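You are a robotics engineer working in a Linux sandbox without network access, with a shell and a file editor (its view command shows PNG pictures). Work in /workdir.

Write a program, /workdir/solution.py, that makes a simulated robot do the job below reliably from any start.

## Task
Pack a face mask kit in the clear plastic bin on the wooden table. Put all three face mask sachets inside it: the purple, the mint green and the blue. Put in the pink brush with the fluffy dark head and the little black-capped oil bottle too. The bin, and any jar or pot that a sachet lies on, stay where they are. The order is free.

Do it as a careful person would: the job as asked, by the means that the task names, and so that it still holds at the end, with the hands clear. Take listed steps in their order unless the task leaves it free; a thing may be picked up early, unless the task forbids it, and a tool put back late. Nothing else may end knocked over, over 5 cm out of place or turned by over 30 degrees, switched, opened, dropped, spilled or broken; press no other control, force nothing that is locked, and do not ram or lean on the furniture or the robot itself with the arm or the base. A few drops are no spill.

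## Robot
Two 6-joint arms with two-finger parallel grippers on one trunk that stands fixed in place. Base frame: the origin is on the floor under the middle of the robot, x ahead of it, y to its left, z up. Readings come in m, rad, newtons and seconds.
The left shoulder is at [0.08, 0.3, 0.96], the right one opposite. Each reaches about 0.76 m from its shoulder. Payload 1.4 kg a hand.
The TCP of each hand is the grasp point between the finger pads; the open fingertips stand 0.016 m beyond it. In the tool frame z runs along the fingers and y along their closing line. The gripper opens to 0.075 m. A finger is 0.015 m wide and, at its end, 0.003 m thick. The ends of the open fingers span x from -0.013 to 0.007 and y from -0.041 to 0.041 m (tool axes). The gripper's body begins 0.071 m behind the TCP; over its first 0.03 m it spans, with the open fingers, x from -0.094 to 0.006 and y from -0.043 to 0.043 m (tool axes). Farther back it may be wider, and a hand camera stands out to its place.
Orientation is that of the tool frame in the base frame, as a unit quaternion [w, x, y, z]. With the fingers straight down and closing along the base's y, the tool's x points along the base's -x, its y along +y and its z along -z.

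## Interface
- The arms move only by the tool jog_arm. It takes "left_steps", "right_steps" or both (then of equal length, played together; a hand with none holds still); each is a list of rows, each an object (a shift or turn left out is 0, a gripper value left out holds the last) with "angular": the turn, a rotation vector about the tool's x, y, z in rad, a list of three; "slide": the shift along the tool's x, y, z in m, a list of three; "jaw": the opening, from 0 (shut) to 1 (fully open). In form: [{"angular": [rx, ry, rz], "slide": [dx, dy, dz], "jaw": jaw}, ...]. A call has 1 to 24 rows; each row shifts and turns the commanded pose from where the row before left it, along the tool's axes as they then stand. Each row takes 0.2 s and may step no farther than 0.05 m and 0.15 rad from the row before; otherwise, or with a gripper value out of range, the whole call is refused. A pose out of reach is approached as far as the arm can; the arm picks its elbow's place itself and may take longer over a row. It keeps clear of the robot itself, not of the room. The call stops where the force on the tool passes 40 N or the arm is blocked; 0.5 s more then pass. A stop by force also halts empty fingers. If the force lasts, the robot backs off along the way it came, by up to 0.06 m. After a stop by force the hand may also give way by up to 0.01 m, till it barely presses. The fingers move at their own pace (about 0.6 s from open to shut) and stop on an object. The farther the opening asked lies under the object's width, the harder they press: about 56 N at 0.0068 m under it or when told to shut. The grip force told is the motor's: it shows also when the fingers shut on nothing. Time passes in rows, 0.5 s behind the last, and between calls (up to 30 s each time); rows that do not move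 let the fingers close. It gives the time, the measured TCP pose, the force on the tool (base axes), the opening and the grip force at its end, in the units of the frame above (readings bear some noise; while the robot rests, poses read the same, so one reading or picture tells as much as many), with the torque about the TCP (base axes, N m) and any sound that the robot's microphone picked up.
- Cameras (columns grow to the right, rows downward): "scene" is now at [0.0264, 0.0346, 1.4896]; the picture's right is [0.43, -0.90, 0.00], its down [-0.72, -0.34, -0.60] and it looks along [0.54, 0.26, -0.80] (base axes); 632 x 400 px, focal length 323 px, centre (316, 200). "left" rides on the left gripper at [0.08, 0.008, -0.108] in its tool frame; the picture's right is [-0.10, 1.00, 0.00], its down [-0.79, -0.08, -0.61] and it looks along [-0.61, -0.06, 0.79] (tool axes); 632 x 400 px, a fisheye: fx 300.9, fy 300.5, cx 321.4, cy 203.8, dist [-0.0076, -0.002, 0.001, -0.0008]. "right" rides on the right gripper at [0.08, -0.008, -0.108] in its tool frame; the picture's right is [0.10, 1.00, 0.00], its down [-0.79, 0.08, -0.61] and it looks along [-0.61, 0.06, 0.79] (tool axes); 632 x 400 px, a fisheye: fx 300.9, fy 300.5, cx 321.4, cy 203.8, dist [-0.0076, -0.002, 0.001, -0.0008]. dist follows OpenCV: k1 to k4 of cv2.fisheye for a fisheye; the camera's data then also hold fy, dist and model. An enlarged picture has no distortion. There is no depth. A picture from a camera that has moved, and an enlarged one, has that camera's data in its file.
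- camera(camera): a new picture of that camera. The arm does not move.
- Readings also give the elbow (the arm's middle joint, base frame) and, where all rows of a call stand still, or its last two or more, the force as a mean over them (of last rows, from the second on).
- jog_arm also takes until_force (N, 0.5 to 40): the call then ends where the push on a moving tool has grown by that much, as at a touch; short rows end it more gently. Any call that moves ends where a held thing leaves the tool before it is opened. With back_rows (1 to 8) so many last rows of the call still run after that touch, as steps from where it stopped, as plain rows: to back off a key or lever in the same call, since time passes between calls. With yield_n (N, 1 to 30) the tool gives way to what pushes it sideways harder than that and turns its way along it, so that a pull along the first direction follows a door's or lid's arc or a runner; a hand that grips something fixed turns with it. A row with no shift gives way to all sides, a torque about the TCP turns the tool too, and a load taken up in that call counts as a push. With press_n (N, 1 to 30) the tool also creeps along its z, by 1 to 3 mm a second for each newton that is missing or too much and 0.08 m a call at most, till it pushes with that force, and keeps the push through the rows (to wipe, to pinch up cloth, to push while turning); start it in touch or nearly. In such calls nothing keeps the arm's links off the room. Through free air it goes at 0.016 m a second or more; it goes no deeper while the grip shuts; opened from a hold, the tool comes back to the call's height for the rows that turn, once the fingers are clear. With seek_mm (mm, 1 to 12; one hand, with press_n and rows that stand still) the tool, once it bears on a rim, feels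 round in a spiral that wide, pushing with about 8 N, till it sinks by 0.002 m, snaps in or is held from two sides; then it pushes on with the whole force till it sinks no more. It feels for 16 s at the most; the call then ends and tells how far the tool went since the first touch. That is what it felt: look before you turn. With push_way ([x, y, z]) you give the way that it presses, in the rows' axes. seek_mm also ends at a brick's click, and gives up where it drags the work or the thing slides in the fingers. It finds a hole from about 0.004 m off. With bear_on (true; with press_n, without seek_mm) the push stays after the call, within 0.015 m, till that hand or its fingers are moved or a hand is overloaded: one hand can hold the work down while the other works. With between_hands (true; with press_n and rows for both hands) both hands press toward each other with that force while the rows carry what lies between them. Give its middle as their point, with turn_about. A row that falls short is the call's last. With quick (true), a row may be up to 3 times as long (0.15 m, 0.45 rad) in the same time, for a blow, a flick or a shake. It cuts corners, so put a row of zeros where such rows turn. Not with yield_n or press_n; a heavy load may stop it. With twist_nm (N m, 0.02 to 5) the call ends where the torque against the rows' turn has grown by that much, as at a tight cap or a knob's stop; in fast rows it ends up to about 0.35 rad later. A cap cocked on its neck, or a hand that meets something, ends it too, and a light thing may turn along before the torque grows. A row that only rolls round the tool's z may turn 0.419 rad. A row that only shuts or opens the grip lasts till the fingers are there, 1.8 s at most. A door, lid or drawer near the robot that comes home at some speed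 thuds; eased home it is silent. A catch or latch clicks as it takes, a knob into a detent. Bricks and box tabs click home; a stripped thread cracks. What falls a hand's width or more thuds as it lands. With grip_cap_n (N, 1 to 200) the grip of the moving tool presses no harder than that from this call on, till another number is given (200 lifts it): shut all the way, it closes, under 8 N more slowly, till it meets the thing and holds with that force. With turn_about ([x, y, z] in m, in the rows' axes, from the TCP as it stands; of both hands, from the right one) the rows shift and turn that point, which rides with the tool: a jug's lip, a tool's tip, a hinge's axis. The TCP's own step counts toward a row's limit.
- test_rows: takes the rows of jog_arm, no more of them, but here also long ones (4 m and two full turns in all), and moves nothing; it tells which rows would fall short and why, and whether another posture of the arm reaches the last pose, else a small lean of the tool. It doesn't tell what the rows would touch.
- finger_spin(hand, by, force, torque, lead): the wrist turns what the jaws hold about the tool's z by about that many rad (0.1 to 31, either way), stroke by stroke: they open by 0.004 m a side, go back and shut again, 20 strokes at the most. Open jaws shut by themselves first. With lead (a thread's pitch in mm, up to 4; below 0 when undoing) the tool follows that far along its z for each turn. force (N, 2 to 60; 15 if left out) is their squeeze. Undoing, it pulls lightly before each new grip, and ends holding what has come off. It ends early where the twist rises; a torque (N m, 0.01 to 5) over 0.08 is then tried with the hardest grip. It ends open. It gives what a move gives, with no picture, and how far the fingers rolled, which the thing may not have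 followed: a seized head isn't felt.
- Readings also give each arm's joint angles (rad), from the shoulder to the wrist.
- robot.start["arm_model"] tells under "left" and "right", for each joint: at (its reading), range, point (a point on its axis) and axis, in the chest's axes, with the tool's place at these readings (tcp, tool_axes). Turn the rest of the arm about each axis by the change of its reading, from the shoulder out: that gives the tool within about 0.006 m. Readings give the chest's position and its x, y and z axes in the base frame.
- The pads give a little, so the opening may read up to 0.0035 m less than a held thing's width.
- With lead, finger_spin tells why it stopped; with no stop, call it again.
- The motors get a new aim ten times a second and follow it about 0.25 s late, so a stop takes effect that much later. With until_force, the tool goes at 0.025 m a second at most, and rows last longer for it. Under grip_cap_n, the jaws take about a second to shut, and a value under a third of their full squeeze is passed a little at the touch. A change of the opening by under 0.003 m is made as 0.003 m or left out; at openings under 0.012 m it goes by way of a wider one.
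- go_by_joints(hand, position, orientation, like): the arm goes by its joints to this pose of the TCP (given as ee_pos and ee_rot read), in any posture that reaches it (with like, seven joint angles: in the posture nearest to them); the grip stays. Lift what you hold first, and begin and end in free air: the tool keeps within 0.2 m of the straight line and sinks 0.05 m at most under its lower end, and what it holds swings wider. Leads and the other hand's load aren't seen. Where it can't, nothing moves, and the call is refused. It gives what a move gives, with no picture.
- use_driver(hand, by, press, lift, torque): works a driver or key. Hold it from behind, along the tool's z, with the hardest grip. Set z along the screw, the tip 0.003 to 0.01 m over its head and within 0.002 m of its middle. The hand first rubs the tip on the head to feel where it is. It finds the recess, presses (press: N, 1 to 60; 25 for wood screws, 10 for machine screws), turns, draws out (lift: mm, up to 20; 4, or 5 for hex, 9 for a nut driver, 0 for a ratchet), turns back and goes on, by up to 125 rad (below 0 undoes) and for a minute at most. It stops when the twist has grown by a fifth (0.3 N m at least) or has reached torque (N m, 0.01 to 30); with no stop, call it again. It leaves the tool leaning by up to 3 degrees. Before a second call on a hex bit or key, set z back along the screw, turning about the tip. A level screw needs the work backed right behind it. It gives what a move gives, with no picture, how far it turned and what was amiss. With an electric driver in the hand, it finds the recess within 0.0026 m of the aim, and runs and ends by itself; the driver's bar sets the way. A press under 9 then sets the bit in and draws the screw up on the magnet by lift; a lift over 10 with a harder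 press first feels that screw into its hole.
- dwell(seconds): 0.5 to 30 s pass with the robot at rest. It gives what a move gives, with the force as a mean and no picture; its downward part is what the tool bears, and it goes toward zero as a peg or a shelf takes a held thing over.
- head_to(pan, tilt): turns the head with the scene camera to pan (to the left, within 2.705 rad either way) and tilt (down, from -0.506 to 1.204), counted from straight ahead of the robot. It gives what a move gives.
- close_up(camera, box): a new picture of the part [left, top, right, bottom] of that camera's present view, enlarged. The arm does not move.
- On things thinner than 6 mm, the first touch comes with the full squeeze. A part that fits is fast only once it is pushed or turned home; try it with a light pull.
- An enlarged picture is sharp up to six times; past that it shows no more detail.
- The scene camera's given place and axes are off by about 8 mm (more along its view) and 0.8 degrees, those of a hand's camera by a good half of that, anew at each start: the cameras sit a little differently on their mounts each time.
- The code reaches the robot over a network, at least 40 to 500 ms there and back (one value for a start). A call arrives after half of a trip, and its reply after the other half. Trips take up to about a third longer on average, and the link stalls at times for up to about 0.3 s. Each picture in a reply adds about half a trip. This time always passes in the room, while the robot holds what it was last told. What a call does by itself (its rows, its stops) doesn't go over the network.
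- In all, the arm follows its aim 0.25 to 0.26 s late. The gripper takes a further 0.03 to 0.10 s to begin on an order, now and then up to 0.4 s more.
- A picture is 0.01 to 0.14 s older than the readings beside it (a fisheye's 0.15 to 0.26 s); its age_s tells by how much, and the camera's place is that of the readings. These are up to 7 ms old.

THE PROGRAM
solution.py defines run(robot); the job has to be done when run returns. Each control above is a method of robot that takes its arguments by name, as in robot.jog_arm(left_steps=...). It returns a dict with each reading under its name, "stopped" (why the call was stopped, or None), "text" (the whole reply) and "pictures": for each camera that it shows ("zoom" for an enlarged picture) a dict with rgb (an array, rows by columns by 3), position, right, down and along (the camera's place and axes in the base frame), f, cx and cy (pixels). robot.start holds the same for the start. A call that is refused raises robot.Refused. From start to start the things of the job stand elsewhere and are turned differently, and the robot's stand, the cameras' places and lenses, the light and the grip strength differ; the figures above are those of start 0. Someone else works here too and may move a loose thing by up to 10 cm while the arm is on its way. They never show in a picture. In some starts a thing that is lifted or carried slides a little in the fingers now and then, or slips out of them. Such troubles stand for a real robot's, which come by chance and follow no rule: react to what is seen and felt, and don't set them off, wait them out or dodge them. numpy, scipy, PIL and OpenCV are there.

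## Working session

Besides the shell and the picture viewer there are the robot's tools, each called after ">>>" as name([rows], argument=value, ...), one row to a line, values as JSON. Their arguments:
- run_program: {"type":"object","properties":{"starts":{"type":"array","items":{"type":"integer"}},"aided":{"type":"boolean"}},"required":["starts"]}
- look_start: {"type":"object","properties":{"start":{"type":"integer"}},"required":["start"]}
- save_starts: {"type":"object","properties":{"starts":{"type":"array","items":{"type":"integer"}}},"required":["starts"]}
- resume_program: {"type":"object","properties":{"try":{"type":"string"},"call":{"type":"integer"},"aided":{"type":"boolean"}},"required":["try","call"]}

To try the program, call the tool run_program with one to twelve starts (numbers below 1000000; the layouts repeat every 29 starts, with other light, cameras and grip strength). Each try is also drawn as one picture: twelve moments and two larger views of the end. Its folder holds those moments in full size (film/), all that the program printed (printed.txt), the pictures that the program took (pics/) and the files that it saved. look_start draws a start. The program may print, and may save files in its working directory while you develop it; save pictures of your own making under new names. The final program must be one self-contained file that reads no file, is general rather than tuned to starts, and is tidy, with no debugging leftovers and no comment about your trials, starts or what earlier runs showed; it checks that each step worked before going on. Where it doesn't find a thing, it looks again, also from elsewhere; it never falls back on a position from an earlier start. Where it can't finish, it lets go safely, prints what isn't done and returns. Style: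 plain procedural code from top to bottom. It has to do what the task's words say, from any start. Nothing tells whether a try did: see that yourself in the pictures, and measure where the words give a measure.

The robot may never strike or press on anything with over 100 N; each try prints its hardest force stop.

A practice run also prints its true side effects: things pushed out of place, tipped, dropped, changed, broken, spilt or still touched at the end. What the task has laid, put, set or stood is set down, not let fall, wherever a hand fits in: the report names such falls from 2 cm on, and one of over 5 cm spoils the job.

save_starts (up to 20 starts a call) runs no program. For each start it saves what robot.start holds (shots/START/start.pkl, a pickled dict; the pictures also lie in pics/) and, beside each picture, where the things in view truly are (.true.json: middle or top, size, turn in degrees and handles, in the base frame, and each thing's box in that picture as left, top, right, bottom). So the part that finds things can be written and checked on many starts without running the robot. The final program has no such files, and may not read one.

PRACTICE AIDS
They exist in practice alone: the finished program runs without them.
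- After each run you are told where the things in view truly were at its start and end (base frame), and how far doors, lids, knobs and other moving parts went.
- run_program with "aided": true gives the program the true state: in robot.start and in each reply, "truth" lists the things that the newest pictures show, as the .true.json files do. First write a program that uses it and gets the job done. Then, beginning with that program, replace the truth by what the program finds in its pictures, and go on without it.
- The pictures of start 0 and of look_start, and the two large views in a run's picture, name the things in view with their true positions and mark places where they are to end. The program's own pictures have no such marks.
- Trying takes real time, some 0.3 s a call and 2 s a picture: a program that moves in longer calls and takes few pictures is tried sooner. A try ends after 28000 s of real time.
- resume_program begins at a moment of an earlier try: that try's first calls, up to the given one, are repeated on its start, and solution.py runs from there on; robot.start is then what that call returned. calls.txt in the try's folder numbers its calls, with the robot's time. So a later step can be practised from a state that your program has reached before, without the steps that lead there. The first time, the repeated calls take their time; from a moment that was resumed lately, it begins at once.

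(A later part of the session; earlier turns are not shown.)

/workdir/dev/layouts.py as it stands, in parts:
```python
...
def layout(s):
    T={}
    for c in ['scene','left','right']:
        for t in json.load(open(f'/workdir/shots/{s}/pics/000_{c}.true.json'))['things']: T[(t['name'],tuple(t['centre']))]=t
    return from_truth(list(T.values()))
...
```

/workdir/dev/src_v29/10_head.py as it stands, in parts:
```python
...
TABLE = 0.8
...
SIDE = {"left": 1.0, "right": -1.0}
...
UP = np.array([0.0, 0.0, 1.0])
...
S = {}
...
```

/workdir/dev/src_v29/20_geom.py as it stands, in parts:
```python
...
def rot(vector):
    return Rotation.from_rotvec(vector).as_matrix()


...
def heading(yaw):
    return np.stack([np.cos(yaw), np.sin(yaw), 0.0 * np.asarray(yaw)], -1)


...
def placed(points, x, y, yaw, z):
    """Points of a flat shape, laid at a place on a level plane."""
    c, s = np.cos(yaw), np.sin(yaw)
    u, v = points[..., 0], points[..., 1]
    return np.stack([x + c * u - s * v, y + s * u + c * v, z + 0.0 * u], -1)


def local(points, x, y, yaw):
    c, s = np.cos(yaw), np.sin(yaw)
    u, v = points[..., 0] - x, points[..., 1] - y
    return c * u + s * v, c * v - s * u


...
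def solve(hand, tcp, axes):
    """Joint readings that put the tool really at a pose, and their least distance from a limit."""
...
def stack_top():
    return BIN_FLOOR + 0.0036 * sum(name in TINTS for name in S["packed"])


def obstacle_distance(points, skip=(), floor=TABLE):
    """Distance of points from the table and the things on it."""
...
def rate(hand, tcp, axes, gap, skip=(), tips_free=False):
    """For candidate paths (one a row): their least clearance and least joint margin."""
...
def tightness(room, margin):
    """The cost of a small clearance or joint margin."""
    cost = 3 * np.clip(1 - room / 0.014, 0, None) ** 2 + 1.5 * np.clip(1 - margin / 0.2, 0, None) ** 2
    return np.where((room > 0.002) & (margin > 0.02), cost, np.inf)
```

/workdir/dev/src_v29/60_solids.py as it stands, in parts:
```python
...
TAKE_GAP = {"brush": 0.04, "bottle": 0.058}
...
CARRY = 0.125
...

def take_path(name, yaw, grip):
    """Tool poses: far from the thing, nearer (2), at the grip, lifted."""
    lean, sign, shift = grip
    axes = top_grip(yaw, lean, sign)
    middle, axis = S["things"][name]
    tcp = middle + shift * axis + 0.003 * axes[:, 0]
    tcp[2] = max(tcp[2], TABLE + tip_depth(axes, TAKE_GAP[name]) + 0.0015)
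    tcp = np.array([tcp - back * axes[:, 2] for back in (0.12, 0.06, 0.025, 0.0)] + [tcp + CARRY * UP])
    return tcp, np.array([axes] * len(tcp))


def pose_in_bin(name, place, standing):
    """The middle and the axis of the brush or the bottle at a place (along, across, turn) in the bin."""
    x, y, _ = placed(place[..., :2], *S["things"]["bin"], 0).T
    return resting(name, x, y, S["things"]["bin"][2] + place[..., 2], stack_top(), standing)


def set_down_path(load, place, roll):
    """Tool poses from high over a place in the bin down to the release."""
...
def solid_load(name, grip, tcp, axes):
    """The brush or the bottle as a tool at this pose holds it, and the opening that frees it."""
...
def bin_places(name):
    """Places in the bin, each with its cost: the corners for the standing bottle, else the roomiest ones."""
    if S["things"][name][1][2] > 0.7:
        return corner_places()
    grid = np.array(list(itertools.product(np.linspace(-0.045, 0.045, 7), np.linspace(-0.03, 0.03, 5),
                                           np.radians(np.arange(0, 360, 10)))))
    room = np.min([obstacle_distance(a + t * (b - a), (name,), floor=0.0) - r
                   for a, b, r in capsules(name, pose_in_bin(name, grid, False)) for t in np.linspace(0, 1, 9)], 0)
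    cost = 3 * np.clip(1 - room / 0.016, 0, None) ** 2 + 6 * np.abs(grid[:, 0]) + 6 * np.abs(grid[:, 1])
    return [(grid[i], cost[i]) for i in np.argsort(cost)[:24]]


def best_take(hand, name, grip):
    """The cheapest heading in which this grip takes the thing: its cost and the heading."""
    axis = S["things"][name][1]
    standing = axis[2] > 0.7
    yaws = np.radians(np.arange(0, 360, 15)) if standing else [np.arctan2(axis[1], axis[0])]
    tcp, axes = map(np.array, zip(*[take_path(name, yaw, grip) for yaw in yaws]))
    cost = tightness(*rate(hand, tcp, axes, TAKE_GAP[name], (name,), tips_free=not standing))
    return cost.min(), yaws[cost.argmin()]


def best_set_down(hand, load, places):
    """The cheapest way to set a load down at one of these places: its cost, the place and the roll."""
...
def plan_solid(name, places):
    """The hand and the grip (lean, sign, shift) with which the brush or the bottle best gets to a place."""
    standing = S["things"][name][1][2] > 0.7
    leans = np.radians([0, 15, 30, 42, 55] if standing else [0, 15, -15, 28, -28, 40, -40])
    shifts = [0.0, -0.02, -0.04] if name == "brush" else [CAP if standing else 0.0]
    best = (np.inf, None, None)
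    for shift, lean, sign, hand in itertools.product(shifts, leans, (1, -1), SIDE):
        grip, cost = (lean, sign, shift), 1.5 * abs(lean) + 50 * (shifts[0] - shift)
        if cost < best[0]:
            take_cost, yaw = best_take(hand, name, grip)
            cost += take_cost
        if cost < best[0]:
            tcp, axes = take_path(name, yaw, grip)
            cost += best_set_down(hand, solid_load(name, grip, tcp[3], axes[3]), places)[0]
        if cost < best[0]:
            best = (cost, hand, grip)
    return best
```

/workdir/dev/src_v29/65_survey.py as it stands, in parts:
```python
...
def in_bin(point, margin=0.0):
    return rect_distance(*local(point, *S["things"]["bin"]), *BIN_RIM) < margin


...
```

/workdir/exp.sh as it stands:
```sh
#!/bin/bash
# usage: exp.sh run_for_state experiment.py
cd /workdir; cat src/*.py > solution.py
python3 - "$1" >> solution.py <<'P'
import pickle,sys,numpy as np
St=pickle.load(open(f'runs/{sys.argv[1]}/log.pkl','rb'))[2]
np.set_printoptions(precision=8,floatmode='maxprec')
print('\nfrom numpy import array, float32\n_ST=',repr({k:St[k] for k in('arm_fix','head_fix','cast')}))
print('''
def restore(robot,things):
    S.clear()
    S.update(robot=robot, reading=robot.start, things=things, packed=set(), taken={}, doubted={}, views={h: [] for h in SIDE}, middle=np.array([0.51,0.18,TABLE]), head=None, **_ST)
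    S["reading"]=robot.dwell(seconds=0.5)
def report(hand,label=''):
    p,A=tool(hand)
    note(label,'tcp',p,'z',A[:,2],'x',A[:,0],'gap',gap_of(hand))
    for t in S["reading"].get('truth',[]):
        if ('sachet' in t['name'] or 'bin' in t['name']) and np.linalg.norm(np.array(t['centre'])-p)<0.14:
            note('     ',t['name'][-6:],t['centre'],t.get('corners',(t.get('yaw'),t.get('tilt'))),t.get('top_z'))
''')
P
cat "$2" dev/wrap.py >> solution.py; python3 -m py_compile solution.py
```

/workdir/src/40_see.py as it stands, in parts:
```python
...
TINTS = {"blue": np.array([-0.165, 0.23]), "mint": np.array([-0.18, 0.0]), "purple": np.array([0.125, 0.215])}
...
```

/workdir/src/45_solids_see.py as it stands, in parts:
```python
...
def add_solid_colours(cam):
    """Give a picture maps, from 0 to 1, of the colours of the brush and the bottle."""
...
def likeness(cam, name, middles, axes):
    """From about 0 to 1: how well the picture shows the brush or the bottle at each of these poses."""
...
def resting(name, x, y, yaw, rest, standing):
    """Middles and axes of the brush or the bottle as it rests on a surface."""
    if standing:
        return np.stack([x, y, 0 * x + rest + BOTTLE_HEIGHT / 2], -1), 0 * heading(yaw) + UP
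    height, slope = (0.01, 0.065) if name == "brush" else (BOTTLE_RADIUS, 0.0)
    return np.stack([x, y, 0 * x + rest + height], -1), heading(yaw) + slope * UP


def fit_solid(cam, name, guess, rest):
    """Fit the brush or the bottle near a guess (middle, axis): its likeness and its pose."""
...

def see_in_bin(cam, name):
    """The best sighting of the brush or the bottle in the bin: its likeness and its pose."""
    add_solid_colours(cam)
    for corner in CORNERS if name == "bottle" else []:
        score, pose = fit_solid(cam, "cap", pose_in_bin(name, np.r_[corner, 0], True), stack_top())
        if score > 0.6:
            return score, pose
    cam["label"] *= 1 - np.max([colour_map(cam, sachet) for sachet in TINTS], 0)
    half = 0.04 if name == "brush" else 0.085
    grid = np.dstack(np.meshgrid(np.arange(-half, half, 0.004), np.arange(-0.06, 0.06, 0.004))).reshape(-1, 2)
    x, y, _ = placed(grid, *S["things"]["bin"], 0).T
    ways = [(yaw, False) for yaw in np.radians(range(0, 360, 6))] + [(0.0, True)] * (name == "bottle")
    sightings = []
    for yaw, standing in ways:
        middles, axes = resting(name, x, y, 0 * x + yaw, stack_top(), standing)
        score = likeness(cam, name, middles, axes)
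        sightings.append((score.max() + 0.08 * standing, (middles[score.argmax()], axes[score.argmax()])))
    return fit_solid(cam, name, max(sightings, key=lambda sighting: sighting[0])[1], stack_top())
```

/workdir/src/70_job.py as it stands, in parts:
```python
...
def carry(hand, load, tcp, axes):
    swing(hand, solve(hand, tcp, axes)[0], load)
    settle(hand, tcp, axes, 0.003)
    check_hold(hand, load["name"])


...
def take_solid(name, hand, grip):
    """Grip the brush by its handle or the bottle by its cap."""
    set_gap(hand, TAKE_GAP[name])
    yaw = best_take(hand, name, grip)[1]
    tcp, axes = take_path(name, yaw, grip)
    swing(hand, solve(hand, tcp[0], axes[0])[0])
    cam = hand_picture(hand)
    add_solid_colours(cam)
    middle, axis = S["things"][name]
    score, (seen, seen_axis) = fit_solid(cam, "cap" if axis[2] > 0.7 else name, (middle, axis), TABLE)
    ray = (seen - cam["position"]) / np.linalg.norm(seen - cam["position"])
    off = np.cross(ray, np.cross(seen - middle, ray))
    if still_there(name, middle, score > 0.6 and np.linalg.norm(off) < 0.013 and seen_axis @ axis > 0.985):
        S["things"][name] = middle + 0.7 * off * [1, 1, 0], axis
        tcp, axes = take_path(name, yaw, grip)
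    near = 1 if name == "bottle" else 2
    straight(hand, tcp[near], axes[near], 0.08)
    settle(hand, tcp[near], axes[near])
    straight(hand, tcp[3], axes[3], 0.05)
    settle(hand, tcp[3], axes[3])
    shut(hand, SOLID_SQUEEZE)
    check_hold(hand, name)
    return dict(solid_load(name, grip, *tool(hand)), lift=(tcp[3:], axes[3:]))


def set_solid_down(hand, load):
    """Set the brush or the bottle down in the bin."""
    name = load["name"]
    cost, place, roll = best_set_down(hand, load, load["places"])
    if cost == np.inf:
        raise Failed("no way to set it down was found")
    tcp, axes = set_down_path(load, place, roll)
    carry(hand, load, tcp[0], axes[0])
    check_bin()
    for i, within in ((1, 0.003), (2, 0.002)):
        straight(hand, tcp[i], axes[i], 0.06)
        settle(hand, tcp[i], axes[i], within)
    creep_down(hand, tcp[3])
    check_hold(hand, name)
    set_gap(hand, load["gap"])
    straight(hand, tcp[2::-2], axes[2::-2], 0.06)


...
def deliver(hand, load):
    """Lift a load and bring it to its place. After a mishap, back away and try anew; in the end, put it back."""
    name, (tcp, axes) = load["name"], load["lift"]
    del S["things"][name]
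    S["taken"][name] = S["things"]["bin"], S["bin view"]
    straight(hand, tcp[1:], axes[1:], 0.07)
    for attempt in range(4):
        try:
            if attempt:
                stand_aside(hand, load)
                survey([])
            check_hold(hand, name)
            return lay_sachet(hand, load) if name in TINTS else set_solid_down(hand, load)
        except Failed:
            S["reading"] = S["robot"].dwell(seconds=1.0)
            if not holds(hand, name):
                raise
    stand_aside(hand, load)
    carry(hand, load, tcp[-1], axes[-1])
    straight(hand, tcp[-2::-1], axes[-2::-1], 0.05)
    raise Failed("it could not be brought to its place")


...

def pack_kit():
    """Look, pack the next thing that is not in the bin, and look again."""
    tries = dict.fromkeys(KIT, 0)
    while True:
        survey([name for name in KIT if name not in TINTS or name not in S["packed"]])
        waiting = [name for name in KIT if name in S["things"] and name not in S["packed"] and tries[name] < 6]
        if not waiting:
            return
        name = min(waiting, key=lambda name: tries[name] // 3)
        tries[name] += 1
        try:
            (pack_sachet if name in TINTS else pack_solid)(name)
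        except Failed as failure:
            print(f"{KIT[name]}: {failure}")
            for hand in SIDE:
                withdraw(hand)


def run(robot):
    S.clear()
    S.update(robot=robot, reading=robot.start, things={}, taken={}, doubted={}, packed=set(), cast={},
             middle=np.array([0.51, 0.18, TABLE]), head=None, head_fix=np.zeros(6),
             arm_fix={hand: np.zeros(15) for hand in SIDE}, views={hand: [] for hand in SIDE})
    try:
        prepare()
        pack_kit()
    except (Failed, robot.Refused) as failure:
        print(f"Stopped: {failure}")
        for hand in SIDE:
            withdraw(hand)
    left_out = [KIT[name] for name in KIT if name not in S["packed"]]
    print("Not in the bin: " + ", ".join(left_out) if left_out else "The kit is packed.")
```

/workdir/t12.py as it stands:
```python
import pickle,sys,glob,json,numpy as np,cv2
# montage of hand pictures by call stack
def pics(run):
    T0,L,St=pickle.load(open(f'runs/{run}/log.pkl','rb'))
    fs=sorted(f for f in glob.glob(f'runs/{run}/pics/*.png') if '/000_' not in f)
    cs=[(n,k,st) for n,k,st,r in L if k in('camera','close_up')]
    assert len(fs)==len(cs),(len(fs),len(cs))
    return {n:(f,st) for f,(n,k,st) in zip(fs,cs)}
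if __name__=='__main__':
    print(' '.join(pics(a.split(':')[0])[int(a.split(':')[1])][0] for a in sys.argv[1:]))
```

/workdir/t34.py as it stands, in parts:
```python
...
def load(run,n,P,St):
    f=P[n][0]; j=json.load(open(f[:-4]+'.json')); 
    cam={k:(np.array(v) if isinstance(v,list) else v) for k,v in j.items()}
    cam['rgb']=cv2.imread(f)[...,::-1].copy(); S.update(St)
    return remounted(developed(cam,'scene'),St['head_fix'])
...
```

```bash
cd /workdir && python3 - <<'P'
def sub(f,a,b):
    s=open(f).read(); assert s.count(a)==1,(f,a,s.count(a)); open(f,'w').write(s.replace(a,b))
s=open('src/45_solids_see.py').read()
i=s.index('def see_in_bin')
s=s[:i]+'''def see_in_bin(cam, name):
    """The best sighting of the brush or the bottle in the bin, by preference lying or standing as it was meant to."""
    add_solid_colours(cam)
    template, half = ("brush", 0.08) if name == "brush" else ("cap", 0.035)
    grid = np.dstack(np.meshgrid(np.arange(-0.084, 0.085, 0.004), np.arange(-0.056, 0.057, 0.004))).reshape(-1, 2)
    x, y, _ = placed(grid, *S["things"]["bin"], 0).T
    ways = [(yaw, False) for yaw in np.radians(range(0, 360, 6))] + [(0.0, True)] * (name == "bottle")
    sightings = []
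    for yaw, standing in ways:
        middles, axes = resting(name, x, y, 0 * x + yaw, stack_top(), standing)
        inside = in_bin(middles + half * axes) & in_bin(middles - half * axes)
        score = likeness(cam, template, middles[inside], axes[inside]) + 0.2 * axes[0] @ S["meant"].get(name, UP)
        sightings += [(score.max(), (middles[inside][score.argmax()], axes[0]))] if inside.any() else []
    return fit_solid(cam, template, max(sightings, key=lambda sighting: sighting[0])[1], stack_top())


'''
s=s.replace("half = (\"brush\", 0.08)","half = (\"brush\", 0.065)")
open('src/45_solids_see.py','w').write(s)
sub('src/45_solids_see.py','''        sightings += [(score.max(), (middles[inside][score.argmax()], axes[0]))] if inside.any() else []
''','''        sightings.append((score.max(), (middles[inside][score.argmax()], axes[0])))
''')
sub('src/70_job.py','''    tcp, axes = set_down_path(load, place, roll)
    carry(''','''    S["meant"][name] = pose_in_bin(name, place, load["standing"])[1]
    tcp, axes = set_down_path(load, place, roll)
    carry(''')
sub('src/70_job.py','taken={}, doubted={},','taken={}, meant={}, doubted={},')
sub('src/70_job.py','''        name = min(waiting, key=lambda name: tries[name] // 3)
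''','''        name = min(waiting, key=lambda name: (tries[name] // 3, goes_on_top(name)))
''')
sub('src/70_job.py','''def pack_kit():''','''def goes_on_top(name):
    """The brush, and the bottle if it has fallen over, are laid on the sachets."""
    return name not in TINTS and S["things"][name][1][2] < 0.7


def pack_kit():''')
sub('exp.sh','taken={}, doubted={},','taken={}, meant={}, doubted={},')
P
cat > t47.py <<'P'
import os
from t34 import *
from multiprocessing import Pool
np.set_printoptions(precision=2,suppress=True,linewidth=200)
def one(r):
    run=os.path.basename(r); T0,L,St=pickle.load(open(f'{r}/log.pkl','rb')); P=pics(run)
    log=open(f'{r}/log.txt').read()
    ns=[n for n in sorted(P) if 'measure_bin' in P[n][1] and 'zoom' in P[n][0]]
    n1=int(re.search(r"#(\d+) see_in_bin \['bottle'\]",log)[1])
    after=max(n for n in ns if n<=n1); take=int(re.search(r"#(\d+) take_solid \['bottle",log)[1]); before=max(n for n in ns if n<take)
    bins={int(m[1]):np.array(m[2].split(),float) for m in re.finditer(r"#(\d+) search_bin \[\] \(\[([^\]]*)\]",log)}
    out=[]
    for n,name,packed in ((after,'bottle',{'blue'}),(before,'bottle',{'blue'}),(ns[0],'bottle',set()),(ns[-1],'brush',set(TINTS)),(after,'brush',{'blue'})):
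        cam=load(run,n,P,St); S['things']={'bin':bins[n]}; S['packed']=packed; S['meant']={}
        sc,(m,a)=see_in_bin(cam,name); out.append(sc)
        if len(out)==1: out+=list(np.abs(local(m,*bins[n]))*1e3)+[a[2]]
    return run,np.array(out)
if __name__=='__main__':
    for x in Pool(2).map(one,sorted(glob.glob('runs/02[79]_start*'))): print(*x)
P
time OMP_NUM_THREADS=1 python3 t47.py
```

```text
027_start9280 [ 0.94 46.62 12.48  0.    0.1   0.    0.99  0.06]
027_start9281 [ 0.99 69.98 36.41  1.    0.24  0.    0.93  0.06]
027_start9287 [ 0.86 46.11 21.98  0.    0.11  0.01  1.    0.06]
027_start9292 [ 1.   77.39 40.98  1.    0.14  0.03  0.89  0.09]
027_start9293 [ 0.99 75.23 41.62  1.    0.11  0.    1.    0.1 ]
027_start9294 [ 0.97 74.38 36.78  1.    0.05  0.    0.94  0.06]
027_start9295 [ 0.99 58.94 28.18  0.    0.13  0.    0.99  0.09]
027_start9296 [ 0.92 75.99 44.17  1.    0.16  0.    0.99  0.08]
027_start9299 [ 0.99 14.4  29.65  0.    0.11  0.    0.85  0.08]
027_start9306 [ 0.99 74.85 43.28  1.    0.05  0.03  1.    0.12]
027_start9307 [ 0.93 78.98 36.94  1.    0.1   0.    0.86  0.12]
027_start9308 [ 0.97 37.19  4.64  0.    0.14  0.    0.98  0.04]
029_start9311 [ 0.9  31.7  44.27  0.    0.11  0.    1.    0.06]
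029_start9312 [ 1.   84.18 48.47  1.    0.24  0.    0.95  0.09]
029_start9313 [ 1.   80.02 41.84  1.    0.01  0.01  0.85  0.09]
029_start9314 [ 0.11 23.97 49.3   1.    0.11  0.    0.98  0.02]
029_start9315 [ 0.96 31.13 50.07  0.    0.14  0.    0.97  0.06]
029_start9317 [ 0.99 71.48 45.39  0.    0.11  0.    0.96  0.11]
029_start9318 [ 0.91 89.35 40.46  1.    0.1   0.    0.99  0.1 ]
029_start9319 [ 0.97 27.84 17.34  0.    0.4   0.    0.99  0.09]
029_start9320 [ 0.99 69.69 43.83  1.    0.11  0.    0.98  0.06]
029_start9326 [ 0.88 36.04 56.5   0.    0.16  0.06  1.    0.03]
029_start9327 [ 0.96 44.97  8.03  0.    0.11  0.    0.98  0.09]
029_start9329 [ 0.95 38.01 16.35  0.    0.33  0.    0.93  0.11]
real	0m35.428s
user	1m6.772s
sys	0m0.947s
```

```bash
cd /workdir && python3 - <<'P'
def sub(f,a,b):
    s=open(f).read(); assert s.count(a)==1,(f,a,s.count(a)); open(f,'w').write(s.replace(a,b))
s=open('src/45_solids_see.py').read()
i=s.index('def see_in_bin')
s=s[:i]+'''def see_in_bin(cam, name):
    """The brush or the bottle in the bin, where it was meant to go or else anywhere: its likeness and its pose."""
    add_solid_colours(cam)
    template, half = ("brush", 0.065) if name == "brush" else ("cap", 0.035)
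    meant = S["meant"][name]
    score, pose = fit_solid(cam, template, meant, stack_top())
    if score > 0.7:
        return score, pose
    grid = np.dstack(np.meshgrid(np.arange(-0.084, 0.085, 0.004), np.arange(-0.056, 0.057, 0.004))).reshape(-1, 2)
    x, y, _ = placed(grid, *S["things"]["bin"], 0).T
    ways = [(yaw, False) for yaw in np.radians(range(0, 360, 6))] + [(0.0, True)] * (name == "bottle")
    sightings = []
    for yaw, standing in ways:
        middles, axes = resting(name, x, y, 0 * x + yaw, stack_top(), standing)
        inside = in_bin(middles + half * axes) & in_bin(middles - half * axes)
        score = likeness(cam, template, middles[inside], axes[inside]) + 0.15 * axes[0] @ meant[1]
        sightings.append((score.max(), (middles[inside][score.argmax()], axes[0])))
    return fit_solid(cam, template, max(sightings, key=lambda sighting: sighting[0])[1], stack_top())


'''
open('src/45_solids_see.py','w').write(s)
sub('src/70_job.py','''    S["meant"][name] = pose_in_bin(name, place, load["standing"])[1]
''','''    S["meant"][name] = pose_in_bin(name, place, load["standing"])
''')
sub('src/70_job.py','''    del S["things"][name]
    S["taken"]''','''    S["meant"][name] = S["things"].pop(name)
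    S["taken"]''')
P
grep -n "meant" src/*.py
```

```text
src/45_solids_see.py:121:    """The brush or the bottle in the bin, where it was meant to go or else anywhere: its likeness and its pose."""
src/45_solids_see.py:124:    meant = S["meant"][name]
src/45_solids_see.py:125:    score, pose = fit_solid(cam, template, meant, stack_top())
src/45_solids_see.py:135:        score = likeness(cam, template, middles[inside], axes[inside]) + 0.15 * axes[0] @ meant[1]
src/70_job.py:111:    S["meant"][name] = pose_in_bin(name, place, load["standing"])
src/70_job.py:134:    S["meant"][name] = S["things"].pop(name)
src/70_job.py:211:    S.update(robot=robot, reading=robot.start, things={}, taken={}, meant={}, doubted={}, packed=set(), cast={},
```

```bash
cd /workdir && sed -i 's/    if score > 0.7:\n        return score, pose/XX/' src/45_solids_see.py && python3 - <<'P'
def sub(f,a,b):
    s=open(f).read(); assert s.count(a)==1,(f,a,s.count(a)); open(f,'w').write(s.replace(a,b))
sub('src/45_solids_see.py','    if score > 0.7:\n','    if score > 0.7 and in_bin(pose[0]):\n')
sub('src/45_solids_see.py','0.15 * axes[0] @ meant[1]','0.35 * axes[0] @ meant[1]')
sub('t47.py',"S['meant']={}","S['meant']={name:(np.array([0.4,-0.1,0.84]),UP)}")
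P
time OMP_NUM_THREADS=1 python3 t47.py | cut -c1-80
```

```text
027_start9280 [ 0.84 88.92 43.83  1.    0.1   0.    0.99  0.06]
027_start9281 [ 0.99 69.98 36.41  1.    0.    0.    0.93  0.06]
027_start9287 [ 0.86 46.11 21.98  0.    0.11  0.01  1.    0.06]
027_start9292 [ 1.   77.39 40.98  1.    0.14  0.03  0.89  0.09]
027_start9293 [ 0.99 75.23 41.62  1.    0.11  0.    1.    0.1 ]
027_start9294 [ 0.97 74.38 36.78  1.    0.05  0.    0.94  0.06]
027_start9295 [ 0.97 86.78 46.19  1.    0.13  0.    0.99  0.09]
027_start9296 [ 0.92 75.99 44.17  1.    0.16  0.    0.99  0.08]
027_start9299 [ 0.95 88.27 43.87  1.    0.11  0.    0.85  0.08]
027_start9306 [ 0.99 74.85 43.28  1.    0.05  0.03  1.    0.12]
027_start9307 [ 0.93 78.98 36.94  1.    0.1   0.    0.86  0.12]
027_start9308 [ 0.86 85.91 43.33  1.    0.14  0.    0.98  0.04]
029_start9311 [ 0.9  31.7  44.27  0.    0.11  0.    1.    0.06]
029_start9312 [ 1.   84.18 48.47  1.    0.02  0.    0.95  0.09]
029_start9313 [ 1.   80.02 41.84  1.    0.01  0.01  0.85  0.09]
029_start9314 [ 0.11 23.97 49.3   1.    0.11  0.    0.98  0.02]
029_start9315 [ 0.87 87.4  42.07  1.    0.14  0.    0.97  0.06]
029_start9317 [ 0.94 87.97 43.49  1.    0.11  0.    0.96  0.11]
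029_start9318 [ 0.91 89.35 40.46  1.    0.1   0.    0.99  0.1 ]
029_start9319 [ 0.84 86.23 44.08  1.    0.11  0.    0.99  0.09]
029_start9320 [ 0.99 69.69 43.83  1.    0.11  0.    0.98  0.06]
029_start9326 [ 0.88 36.04 56.5   0.    0.16  0.06  1.    0.03]
029_start9327 [ 0.96 44.97  8.03  0.    0.11  0.    0.98  0.09]
029_start9329 [ 0.95 38.01 16.35  0.    0.09  0.    0.93  0.11]
real	0m32.364s
user	1m0.765s
sys	0m0.905s
```

```bash
cd /workdir && sed -i 's/np.arange(-0.084, 0.085, 0.004), np.arange(-0.056, 0.057, 0.004)/np.arange(-0.092, 0.093, 0.004), np.arange(-0.06, 0.061, 0.004)/' src/45_solids_see.py && python3 - <<'P'
def sub(f,a,b):
    s=open(f).read(); assert s.count(a)==1,(f,a,s.count(a)); open(f,'w').write(s.replace(a,b))
sub('src/60_solids.py','''    cost = 3 * np.clip(1 - room / 0.016, 0, None) ** 2 + 6 * np.abs(grid[:, 0]) + 6 * np.abs(grid[:, 1])
''','''    along, across = np.abs(grid[:, :2]).T
    cost = 3 * np.clip(1 - room / 0.016, 0, None) ** 2 + 6 * along
    cost += 6 * across if name == "brush" else 40 * np.abs(across - 0.02)
''')
P
cat t29.py; grep -h "plan_solid \['brush" runs/02[579]_start*/log.txt | sed 's/.*brush..//' | sort -t'(' -k2 -n | tail -12; grep "search_bin\|see_in_bin" runs/029_start9320/log.txt | tail -3 | cut -c1-150
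```

```text
import glob,time,sys
for f in sorted(glob.glob('src/*.py')): exec(open(f).read())
exec(open('dev/layouts.py').read())
for s in map(int,sys.argv[1:]):
    S.update(things=layout(s),packed=set(),arm_fix={h:np.zeros(15) for h in SIDE}); o=f'{s:2d}'; t=time.time()
    for n in ['blue','bottle','mint','purple','brush']:
        if n in TINTS:
            c,h,g,pick=plan_sachet(n)
            if h is None: o+=f' | {n} NONE'
            else:
                lc,w=best_lay(h,g); o+=f' | {h[0]} {c:.1f}/{lc:.1f} {"far" if bottle_corner(w[0])[0]>0 else "near"} f{w[1]} h{w[5]*1e3:.0f}'
            del S['things'][n]
        else:
            st=n=='bottle'; places=bin_places(n); c,h,g=plan_solid(n,places)
            if st: o+=' '+str([round(float(c),1) for _,c in places[::48]])
            if h is None: o+=f' | {n} NONE'; continue
            tc,yaw=best_take(h,n,g); tcp,axes=take_path(n,yaw,g); lc,pl,roll=best_set_down(h,solid_load(n,g,tcp[3],axes[3]),places)
            o+=f' | {h[0]} {c:.1f}/{lc:.1f} lean{np.degrees(g[0]):.0f} sh{g[2]} uv {pl[0]*1e3:.0f},{pl[1]*1e3:.0f} {np.degrees(pl[2]):.0f}'
            S['things'][n]=pose_in_bin(n,pl,st)
        S['packed'].add(n)
    print(o,'%.0fs'%(time.time()-t),flush=True)
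 (2.035, left, (-0.2618, -1, 0))
 (2.09, left, (-0.6981, -1, 0))
 (2.099, left, (-0.6981, -1, 0))
 (2.223, left, (0, 1, 0))
 (2.223, left, (0, 1, 0))
 (2.29, left, (0.6981, 1, 0))
 (2.463, left, (-0.2618, -1, 0))
 (2.548, left, (-0.6981, -1, 0))
 (2.548, left, (-0.6981, -1, 0))
 (2.823, left, (0.2618, 1, 0))
 (3.074, left, (-0.2618, -1, 0))
 (6.379, left, (-0.2618, 1, -0.04))
#193 search_bin [] ([0.4703 0.2118 1.4993], [ 0.9144  0.6266  0.9948  0.9907  0.998   0.9412  0.9937  0.9957  0.2833  0.1473  0.7645 -0.2333])
#225 search_bin [] ([0.4699 0.2117 1.4934], [ 0.9283  0.5462  0.9898  0.9871  0.9964  0.9299  0.9937  0.9947  0.3413  0.0202  0.7602 -0.0739])
#226 see_in_bin ['brush'] (0.9789, ([0.4946 0.2153 0.8238], [-0.4093 -0.9124  0.065 ]))
```

View /workdir/runs/029_start9320/film.png

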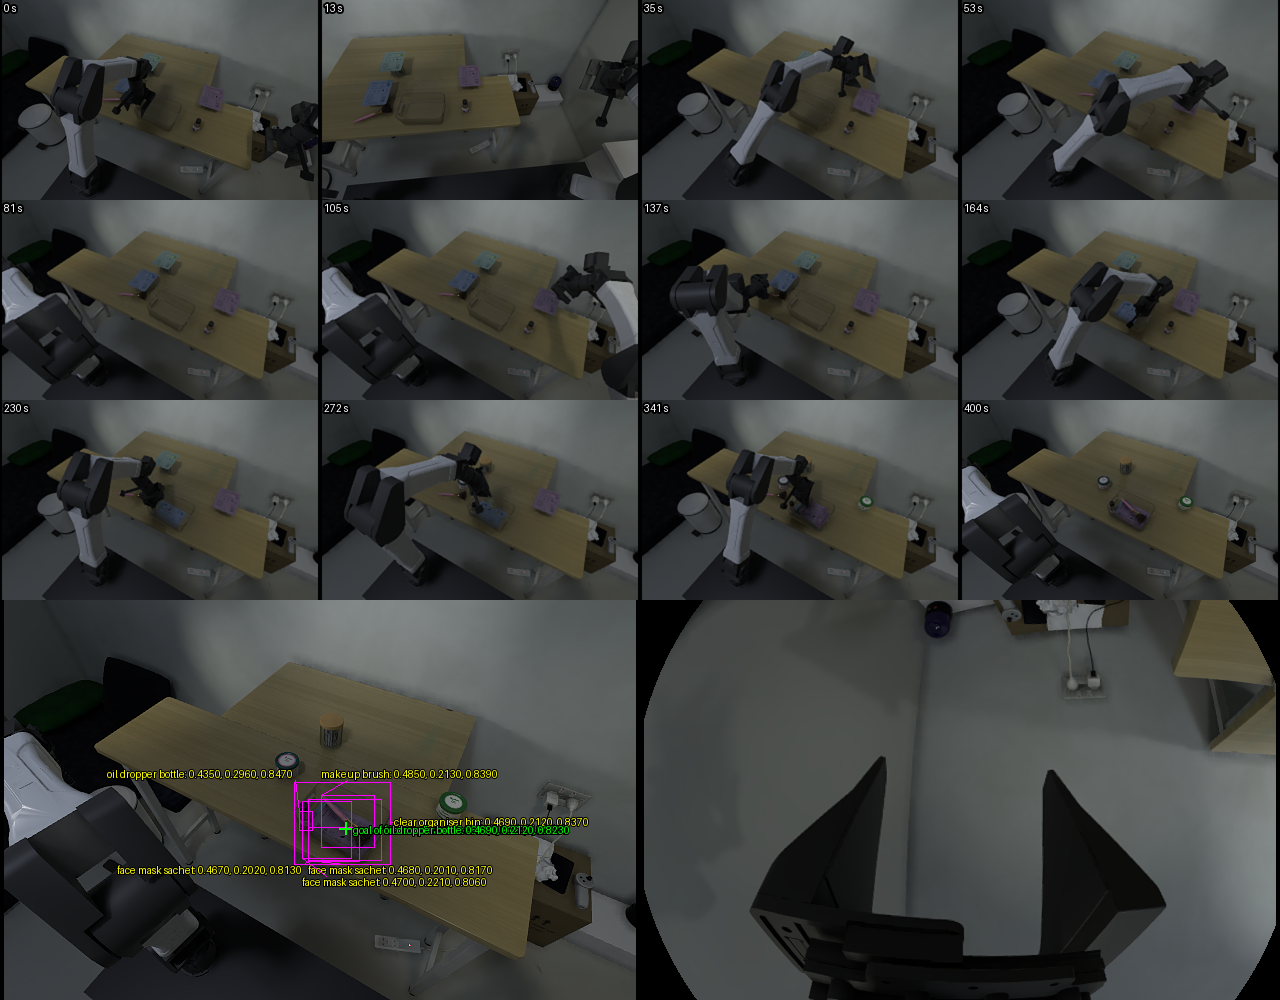

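```bash
cd /workdir && cat > t48.py <<'P'
from t34 import *
np.set_printoptions(precision=3,suppress=True,linewidth=200)
T0,L,St=pickle.load(open('runs/029_start9320/log.pkl','rb')); S.update(St); print(S['things'])
S['things']['brush']=(np.array([0.4806,0.4606,0.81]),np.array([0.358,-0.9337,0.065])); S['packed']=set(TINTS)|{'bottle'}
places=bin_places('brush')
for shift in (0.02,0,-0.02,-0.04,-0.055):
  for sign in (1,-1):
    o=[]
    for lean in np.radians([-40,-28,-15,0,15,28,40]):
        g=(lean,sign,shift); ax=S['things']['brush'][1]; yaw=np.arctan2(ax[1],ax[0]); tcp,axes=take_path('brush',yaw,g)
        room,margin=rate('left',tcp[None],axes[None],TAKE_GAP['brush'],('brush',),True)
        c=best_set_down('left',solid_load('brush',g,tcp[3],axes[3]),places)[0]
        o.append(f'{room[0]*1e3:5.0f}/{margin[0]:.2f}/{c:.1f}')
    print(shift,sign,*o)
P
python3 t48.py
```

```text
{'blue support': array([0.581, 0.441, 0.853]), 'mint support': array([0.761, 0.391, 0.895]), 'purple support': array([ 0.661, -0.018,  0.853]), 'bin': array([0.47 , 0.212, 1.493]), 'bottle': (array([0.432, 0.285, 0.848]), array([0., 0., 1.])), 'brush': (array([0.495, 0.215, 0.824]), array([-0.409, -0.912,  0.065]))}
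0.02 1 -1000/-1.00/inf -1000/-1.00/inf -1000/-0.11/2.9 -1000/-0.02/1.0 -1000/-0.01/0.6 -1000/-0.06/0.2 -1000/-0.21/inf
0.02 -1 -1000/-1.00/0.7 -1000/-0.21/0.2 -1000/-0.05/0.4 -1000/0.00/1.0 -1000/0.00/1.6 -1000/-0.09/inf -1000/-0.31/inf
0 1 -1000/-1.00/inf -1000/-0.22/inf -1000/-0.06/2.2 -1000/-0.01/1.0 -1000/-0.03/0.5 -1000/-0.11/0.2 -1000/-0.31/1.0
0 -1 -1000/-0.38/1.0 -1000/-0.14/0.2 -1000/-0.03/0.5 -1000/-0.00/1.0 -1000/-0.04/2.2 -1000/-0.18/inf -1000/-1.00/inf
-0.02 1 -1000/-1.00/inf -1000/-0.13/inf -1000/-0.01/1.6 -1000/0.00/1.0 -1000/-0.04/0.4 -1000/-0.18/0.2 -1000/-1.00/0.7
-0.02 -1 -1000/-0.25/inf -1000/-0.08/0.2 -1000/-0.02/0.6 -1000/-0.01/1.0 -1000/-0.08/3.1 -1000/-0.32/inf -1000/-1.00/inf
-0.04 1 -1000/-0.22/inf -1000/-0.06/1.6 -1000/0.02/0.9 -1000/0.01/1.0 -1000/-0.07/0.4 -1000/-0.25/0.9 -1000/-1.00/1.8
-0.04 -1 -1000/-0.16/inf -1000/-0.04/0.2 -1000/-0.01/0.7 -1000/-0.03/1.5 -1000/-0.14/3.7 -1000/-1.00/inf -1000/-1.00/inf
-0.055 1 -1000/-0.14/1.4 -1000/-0.01/0.6     2/0.04/0.6 -1000/0.00/1.0 -1000/-0.09/1.1 -1000/-0.35/1.5 -1000/-1.00/2.7
-0.055 -1 -1000/-0.11/1.9 -1000/-0.01/0.2 -1000/-0.00/1.2 -1000/-0.04/2.6 -1000/-0.21/inf -1000/-1.00/inf -1000/-1.00/inf
```

```bash
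cd /workdir && cat >> t48.py <<'P'
for g in ((0,1,0),(0,-1,0),(-0.26,1,-0.04)):
    tcp,axes=take_path('brush',yaw,g); print(g); print(np.c_[solve('left',tcp,axes)])
print(S['arm_fix']['left'])
P
python3 t48.py | tail -20
```

```text
-0.055 -1 -1000/-0.11/1.9 -1000/-0.01/0.2 -1000/-0.00/1.2 -1000/-0.04/2.6 -1000/-0.21/inf -1000/-1.00/inf -1000/-1.00/inf
(0, 1, 0)
[[-0.281  0.815  0.865  1.518  1.546 -1.411  0.018]
 [-0.281  0.819  1.097  1.283  1.546 -1.411  0.253]
 [-0.281  0.849  1.183  1.166  1.546 -1.411  0.37 ]
 [-0.281  0.881  1.228  1.089  1.546 -1.411  0.447]
 [-0.281  0.819  0.838  1.541  1.546 -1.411 -0.005]]
(0, -1, 0)
[[-0.459  0.81   0.873  1.515  1.546  1.553  0.021]
 [-0.459  0.815  1.104  1.28   1.546  1.553  0.256]
 [-0.459  0.846  1.189  1.163  1.546  1.553  0.373]
 [-0.459  0.878  1.234  1.086  1.546  1.553  0.45 ]
 [-0.459  0.814  0.847  1.538  1.546  1.553 -0.002]]
(-0.26, 1, -0.04)
[[-0.213  0.852  0.875  1.516  1.802 -1.337  0.02 ]
 [-0.246  0.853  1.103  1.277  1.803 -1.371  0.259]
 [-0.265  0.882  1.188  1.159  1.804 -1.39   0.377]
 [-0.279  0.912  1.233  1.08   1.804 -1.405  0.456]
 [-0.279  0.823  0.891  1.512  1.804 -1.405  0.024]]
[ 0.013 -0.     0.024 -0.081  0.025 -0.062 -0.011 -0.     0.01  -0.001  0.004  0.003 -0.004  0.018  0.006]
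```

```bash
cd /workdir && python3 - <<'P'
def sub(f,a,b,n=1):
    s=open(f).read(); assert s.count(a)==n,(f,a,s.count(a)); open(f,'w').write(s.replace(a,b))
sub('src/60_solids.py','''def take_path(name, yaw, grip):
    """Tool poses: far from the thing, nearer (2), at the grip, lifted."""
''','''def take_path(name, yaw, tilt, grip):
    """Tool poses: far from the thing, nearer (2), at the grip, lifted. A tilt of the high ones eases the wrist."""
''')
sub('src/60_solids.py','''    tcp = np.array([tcp - back * axes[:, 2] for back in (0.12, 0.06, 0.025, 0.0)] + [tcp + CARRY * UP])
    return tcp, np.array([axes] * len(tcp))
''','''    axes = rot(np.outer([1, 0, 0, 0, 1], [0, -tilt, 0])) @ axes
    return tcp - np.vstack([[[0.12], [0.06], [0.025], [0.0]] * axes[:4, :, 2], -CARRY * UP]), axes
''')
sub('src/60_solids.py','''    """The cheapest heading in which this grip takes the thing: its cost and the heading."""''','''    """The cheapest way in which this grip takes the thing: its cost, and its heading and tilt."""''')
sub('src/60_solids.py','''    tcp, axes = map(np.array, zip(*[take_path(name, yaw, grip) for yaw in yaws]))
    cost = tightness(*rate(hand, tcp, axes, TAKE_GAP[name], (name,), tips_free=not standing))
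    return cost.min(), yaws[cost.argmin()]
''','''    ways = list(itertools.product(yaws, [0.0] if standing else [0.0, 0.2, 0.4]))
    tcp, axes = map(np.array, zip(*[take_path(name, *way, grip) for way in ways]))
    cost = tightness(*rate(hand, tcp, axes, TAKE_GAP[name], (name,), tips_free=not standing))
    cost += [2 * tilt for _, tilt in ways]
    return cost.min(), ways[cost.argmin()]
''')
sub('src/60_solids.py','take_cost, yaw = best_take','take_cost, way = best_take')
sub('src/60_solids.py','tcp, axes = take_path(name, yaw, grip)','tcp, axes = take_path(name, *way, grip)')
sub('src/70_job.py','yaw = best_take(hand, name, grip)[1]','way = best_take(hand, name, grip)[1]')
sub('src/70_job.py','take_path(name, yaw, grip)','take_path(name, *way, grip)',2)
sub('t29.py','take_path(n,yaw,g)','take_path(n,*yaw,g)')
P
cat > t48.py <<'P'
from t34 import *
from multiprocessing import Pool
import time
exec(open('dev/layouts.py').read())
np.set_printoptions(precision=3,suppress=True,linewidth=200)
def plan(n):
    places=bin_places(n); c,h,g=plan_solid(n,places)
    if h is None: return np.inf,f'{n} NONE'
    tc,way=best_take(h,n,g); tcp,axes=take_path(n,*way,g); lc,pl,roll=best_set_down(h,solid_load(n,g,tcp[3],axes[3]),places)
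    S['things'][n]=pose_in_bin(n,pl,False)
    return c,f'{n} {h[0]} {c:.1f} (take {tc:.1f} tilt {way[1]}) lean{np.degrees(g[0]):.0f} sh{g[2]} uv {pl[0]*1e3:.0f},{pl[1]*1e3:.0f} {np.degrees(pl[2]):.0f} roll {roll}'
def one(s):
    rng=np.random.default_rng(s); th=layout(s%29)
    for n in TINTS: del th[n]
    S.update(things=th,packed=set(TINTS),arm_fix={h:np.r_[rng.normal(0,[0.02,0.02,0.03,0.06,0.03,0.05]),np.zeros(9)] for h in SIDE})
    b=th['bottle'][0]
    while True:
        x,y=b[:2]+rng.normal(0,0.04,2); p=resting('bottle',x,y,rng.uniform(0,6.28),TABLE,False)
        if min(obstacle_distance(p[0]+t*p[1],('bottle',),0.0) for t in (-0.03,0,0.03))>0.018 and not in_bin(p[0]): break
    th['bottle']=p; t=time.time(); a=plan('bottle'); S['packed'].add('bottle'); b=plan('brush')
    return f'{s} {a[1]} | {b[1]} {time.time()-t:.0f}s'
if __name__=='__main__':
    T0,L,St=pickle.load(open('runs/029_start9320/log.pkl','rb')); S.update(St)
    S['things']['brush']=(np.array([0.4806,0.4606,0.81]),np.array([0.358,-0.9337,0.065])); S['packed']=set(TINTS)|{'bottle'}
    print(plan('brush'))
    for o in Pool(2).map(one,range(29)): print(o)
P
OMP_NUM_THREADS=1 python3 t48.py
```

```text
(np.float64(1.27495000927762), 'brush l 1.3 (take 0.4 tilt 0.2) lean15 sh0.0 uv 0,0 330 roll 0.0')
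0 bottle l 0.5 (take 0.0 tilt 0.0) lean0 sh0.0 uv 0,15 210 roll 0.0 | brush l 2.1 (take 0.0 tilt 0.0) lean15 sh0.0 uv 0,-30 0 roll 0.0 1s
1 bottle l 1.9 (take 0.0 tilt 0.0) lean-28 sh0.0 uv 0,-15 0 roll -0.5 | brush l 8.1 (take 0.4 tilt 0.0) lean15 sh-0.04 uv 0,15 170 roll 0.5 3s
2 bottle r 0.6 (take 0.0 tilt 0.0) lean-15 sh0.0 uv 0,15 190 roll 0.0 | brush l 2.3 (take 0.0 tilt 0.0) lean-28 sh0.0 uv 0,-30 170 roll 0.0 1s
3 bottle l 2.1 (take 1.0 tilt 0.2) lean15 sh0.0 uv 0,15 20 roll 0.25 | brush l 2.9 (take 0.0 tilt 0.0) lean-28 sh0.0 uv 0,-30 180 roll 0.0 2s
4 bottle r 1.6 (take 0.0 tilt 0.0) lean40 sh0.0 uv 0,15 160 roll 0.0 | brush r 4.4 (take 0.4 tilt 0.2) lean40 sh-0.02 uv 0,-30 170 roll 0.25 2s
5 bottle l 0.9 (take 0.0 tilt 0.0) lean28 sh0.0 uv 0,15 140 roll 0.0 | brush l 3.5 (take 0.0 tilt 0.0) lean-28 sh0.0 uv 0,-30 0 roll 0.0 1s
6 bottle r 2.5 (take 1.3 tilt 0.0) lean40 sh0.0 uv 0,15 10 roll 0.0 | brush l 2.1 (take 0.0 tilt 0.0) lean0 sh0.0 uv 0,-30 10 roll -0.25 2s
7 bottle l 0.6 (take 0.0 tilt 0.0) lean-15 sh0.0 uv 0,15 190 roll 0.0 | brush l 1.7 (take 0.0 tilt 0.0) lean0 sh0.0 uv 0,-30 10 roll -0.25 1s
8 bottle NONE | brush l 0.9 (take 0.0 tilt 0.0) lean-28 sh0.0 uv 0,0 330 roll 0.0 0s
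9 bottle l 1.0 (take 0.0 tilt 0.0) lean28 sh0.0 uv 0,-15 0 roll 0.0 | brush l 2.4 (take 0.0 tilt 0.0) lean28 sh0.0 uv 0,30 350 roll 0.25 1s
10 bottle r 0.9 (take 0.0 tilt 0.0) lean28 sh0.0 uv 0,15 170 roll 0.0 | brush l 2.7 (take 0.0 tilt 0.0) lean-28 sh0.0 uv 0,-30 10 roll 0.0 2s
11 bottle NONE | brush l 1.0 (take 0.4 tilt 0.2) lean15 sh0.0 uv 0,0 30 roll 0.0 1s
12 bottle l 1.3 (take 0.4 tilt 0.2) lean-28 sh0.0 uv 0,-15 30 roll 0.0 | brush l 2.9 (take 0.0 tilt 0.0) lean28 sh0.0 uv 0,30 180 roll 0.0 1s
13 bottle l 1.6 (take 0.0 tilt 0.0) lean15 sh0.0 uv 0,-15 220 roll 0.5 | brush l 5.7 (take 0.0 tilt 0.0) lean0 sh-0.02 uv 0,30 10 roll -0.25 2s
14 bottle l 1.6 (take 0.0 tilt 0.0) lean-15 sh0.0 uv 0,15 170 roll -0.5 | brush l 6.1 (take 0.0 tilt 0.0) lean-28 sh0.0 uv 0,-15 340 roll 0.25 1s
15 bottle l 0.9 (take 0.0 tilt 0.0) lean-28 sh0.0 uv 0,15 220 roll 0.0 | brush l 4.3 (take 0.0 tilt 0.0) lean28 sh0.0 uv 0,-30 10 roll 0.0 1s
16 bottle r 2.0 (take 1.2 tilt 0.2) lean0 sh0.0 uv 0,15 210 roll -0.25 | brush l 1.6 (take 0.0 tilt 0.0) lean0 sh0.0 uv 0,-30 10 roll 0.0 1s
17 bottle r 3.4 (take 2.1 tilt 0.0) lean40 sh0.0 uv 0,15 10 roll 0.0 | brush l 1.7 (take 0.0 tilt 0.0) lean0 sh0.0 uv 0,-30 10 roll -0.25 1s
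18 bottle l 0.9 (take 0.0 tilt 0.0) lean28 sh0.0 uv 0,15 140 roll 0.0 | brush l 3.4 (take 0.2 tilt 0.0) lean15 sh0.0 uv 0,-30 170 roll 0.0 2s
19 bottle r 1.6 (take 0.0 tilt 0.0) lean-40 sh0.0 uv 0,15 200 roll 0.0 | brush l 4.4 (take 0.0 tilt 0.0) lean-40 sh0.0 uv 0,-30 190 roll 0.5 2s
20 bottle l 0.9 (take 0.0 tilt 0.0) lean28 sh0.0 uv 0,-15 340 roll 0.0 | brush l 2.2 (take 0.0 tilt 0.0) lean-15 sh0.0 uv 0,30 180 roll 0.0 2s
21 bottle l 1.2 (take 0.0 tilt 0.0) lean40 sh0.0 uv 0,15 170 roll 0.0 | brush l 2.0 (take 0.0 tilt 0.0) lean15 sh0.0 uv 0,-30 190 roll 0.0 2s
22 bottle l 2.2 (take 1.1 tilt 0.2) lean-15 sh0.0 uv 0,-15 210 roll 0.25 | brush l 2.2 (take 0.0 tilt 0.0) lean28 sh0.0 uv 0,30 10 roll 0.0 1s
23 bottle l 1.0 (take 0.0 tilt 0.0) lean-28 sh0.0 uv 0,15 220 roll 0.0 | brush l 3.7 (take 0.0 tilt 0.0) lean-28 sh0.0 uv 0,-30 190 roll 0.0 2s
24 bottle r 0.9 (take 0.0 tilt 0.0) lean-28 sh0.0 uv 0,-15 10 roll 0.0 | brush l 1.7 (take 0.0 tilt 0.0) lean0 sh0.0 uv 0,30 190 roll -0.25 1s
25 bottle r 1.8 (take 0.0 tilt 0.0) lean15 sh0.0 uv 0,-15 210 roll 0.5 | brush l 4.1 (take 0.0 tilt 0.0) lean40 sh0.0 uv 0,30 180 roll 0.0 2s
26 bottle l 0.9 (take 0.2 tilt 0.0) lean0 sh0.0 uv 0,-15 0 roll -0.25 | brush l 2.5 (take 0.0 tilt 0.0) lean0 sh0.0 uv 0,15 180 roll 0.25 2s
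27 bottle l 1.5 (take 0.0 tilt 0.0) lean-28 sh0.0 uv 0,15 320 roll 0.25 | brush l 6.5 (take 0.0 tilt 0.0) lean-28 sh0.0 uv -45,0 330 roll 0.25 2s
28 bottle l 0.9 (take 0.0 tilt 0.0) lean28 sh0.0 uv 0,15 30 roll 0.0 | brush l 2.0 (take 0.0 tilt 0.0) lean15 sh0.0 uv 0,-30 190 roll 0.0 1s
```

```bash
cd /workdir && sed -n 110,116p runs/029_start9314/calls.txt | cut -c1-150; python3 - <<'P'
import pickle
St=pickle.load(open('runs/029_start9314/log.pkl','rb'))[2]; print(St['things'])
P
grep -n "#11[0-4]" runs/029_start9314/log.txt | cut -c1-120
```

```text
110 246.6 s jog_arm
111 249.3 s jog_arm
112 254.3 s jog_arm
113 254.6 s close_up
114 255.1 s close_up
115 256.2 s close_up
116 259.3 s head_to
{'blue support': array([0.52652169, 0.42129311, 0.85299998]), 'mint support': array([0.70598007, 0.37148026, 0.89499982]), 'purple support': array([ 0.6067161 , -0.0372463 ,  0.85300019]), 'bin': array([0.53536388, 0.15094721, 2.55780686]), 'bottle': (array([ 0.56786189, -0.03960339,  0.816     ]), array([-0.53845183, -0.84265629,  0.        ])), 'brush': (array([0.53842138, 0.15967574, 0.8238    ]), array([-0.9936257 ,  0.11272962,  0.065     ]))}
49:#110 take_solid ['bottle', 'left'] {name:bottle, grip:(0.5236, 1, 0.033), standing:True, offset:[0.0147 0.     0.0273
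50:#111 jog_arm deliver>straight>follow>jog 249.3 stopped in row 8 (left hand): the held thing left the tool; the comman
51:#111 FAILED stopped in row 8 (left hand): the held thing left the tool; the commanded pose is now the measured one in
52:#114 search_bin [] ([0.5355 0.1514 2.55  ], [ 0.7824  0.8702  0.9626  0.9939  0.6626  0.9932  0.9806  0.995  -0.6738 
53:#114 see_on_table ['bottle'] (0.6699, ([0.2986 0.6318 0.816 ], [-0.2531 -0.9674  0.    ]))
```

```bash
cd /workdir && cat > dev/e32.py <<'P'

def run(robot):
    restore(robot, {"bin": np.array([0.5355,0.151,2.55]), "blue support": np.array([0.5265,0.4213,0.853])})
    S["packed"]={"blue"}; S["middle"][1]=0.25
    S["taken"]["bottle"]=None; S["meant"]["bottle"]=(np.array([0.416,-0.007,0.8415]),UP)
    pack_kit()
    print(S["packed"])
P
./exp.sh 029_start9314 dev/e32.py
```

```text
(no output)
```

>>> resume_program(try="029_start9314", call=112, aided=true)

```text
start 9314: the program ran to its end; ended at 490 s after 126 calls; force stops 0; side effects: none; picture: runs/030_start9314/film.png
truly, at the start (base frame, m): face mask sachet middle [0.61, -0.038, 0.855], turned -90.0 degrees; clear organiser bin middle [0.538, 0.151, 0.837], turned 56.0 degrees; face mask sachet middle [0.71, 0.372, 0.897], turned -90.0 degrees; face mask sachet middle [0.53, 0.422, 0.855], turned -90.0 degrees; makeup brush middle [0.44, 0.304, 0.816], turned 180.0 degrees; oil dropper bottle middle [0.42, -0.008, 0.84], turned -90.0 degrees; lid middle [0.53, 0.422, 0.848], turned -90.0 degrees; face cream jar middle [0.53, 0.422, 0.825], turned -90.0 degrees; lid middle [0.42, -0.008, 0.874], turned -90.0 degrees; cotton bud pot middle [0.71, 0.372, 0.847], turned -90.0 degrees; clay mask jar middle [0.61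, -0.038, 0.825], turned -90.0 degrees
truly, at the end (base frame, m): face mask sachet middle [0.543, 0.153, 0.813]; clear organiser bin middle [0.538, 0.151, 0.837], turned 56.0 degrees; face mask sachet middle [0.541, 0.153, 0.809]; face mask sachet middle [0.542, 0.151, 0.806]; makeup brush middle [0.555, 0.176, 0.83], turned 136.0 degrees; oil dropper bottle middle [0.525, 0.141, 0.83], turned 49.0 degrees
oil bottle: the oil bottle is not seen where it was
{'mint', 'brush', 'purple', 'blue', 'bottle'}
```

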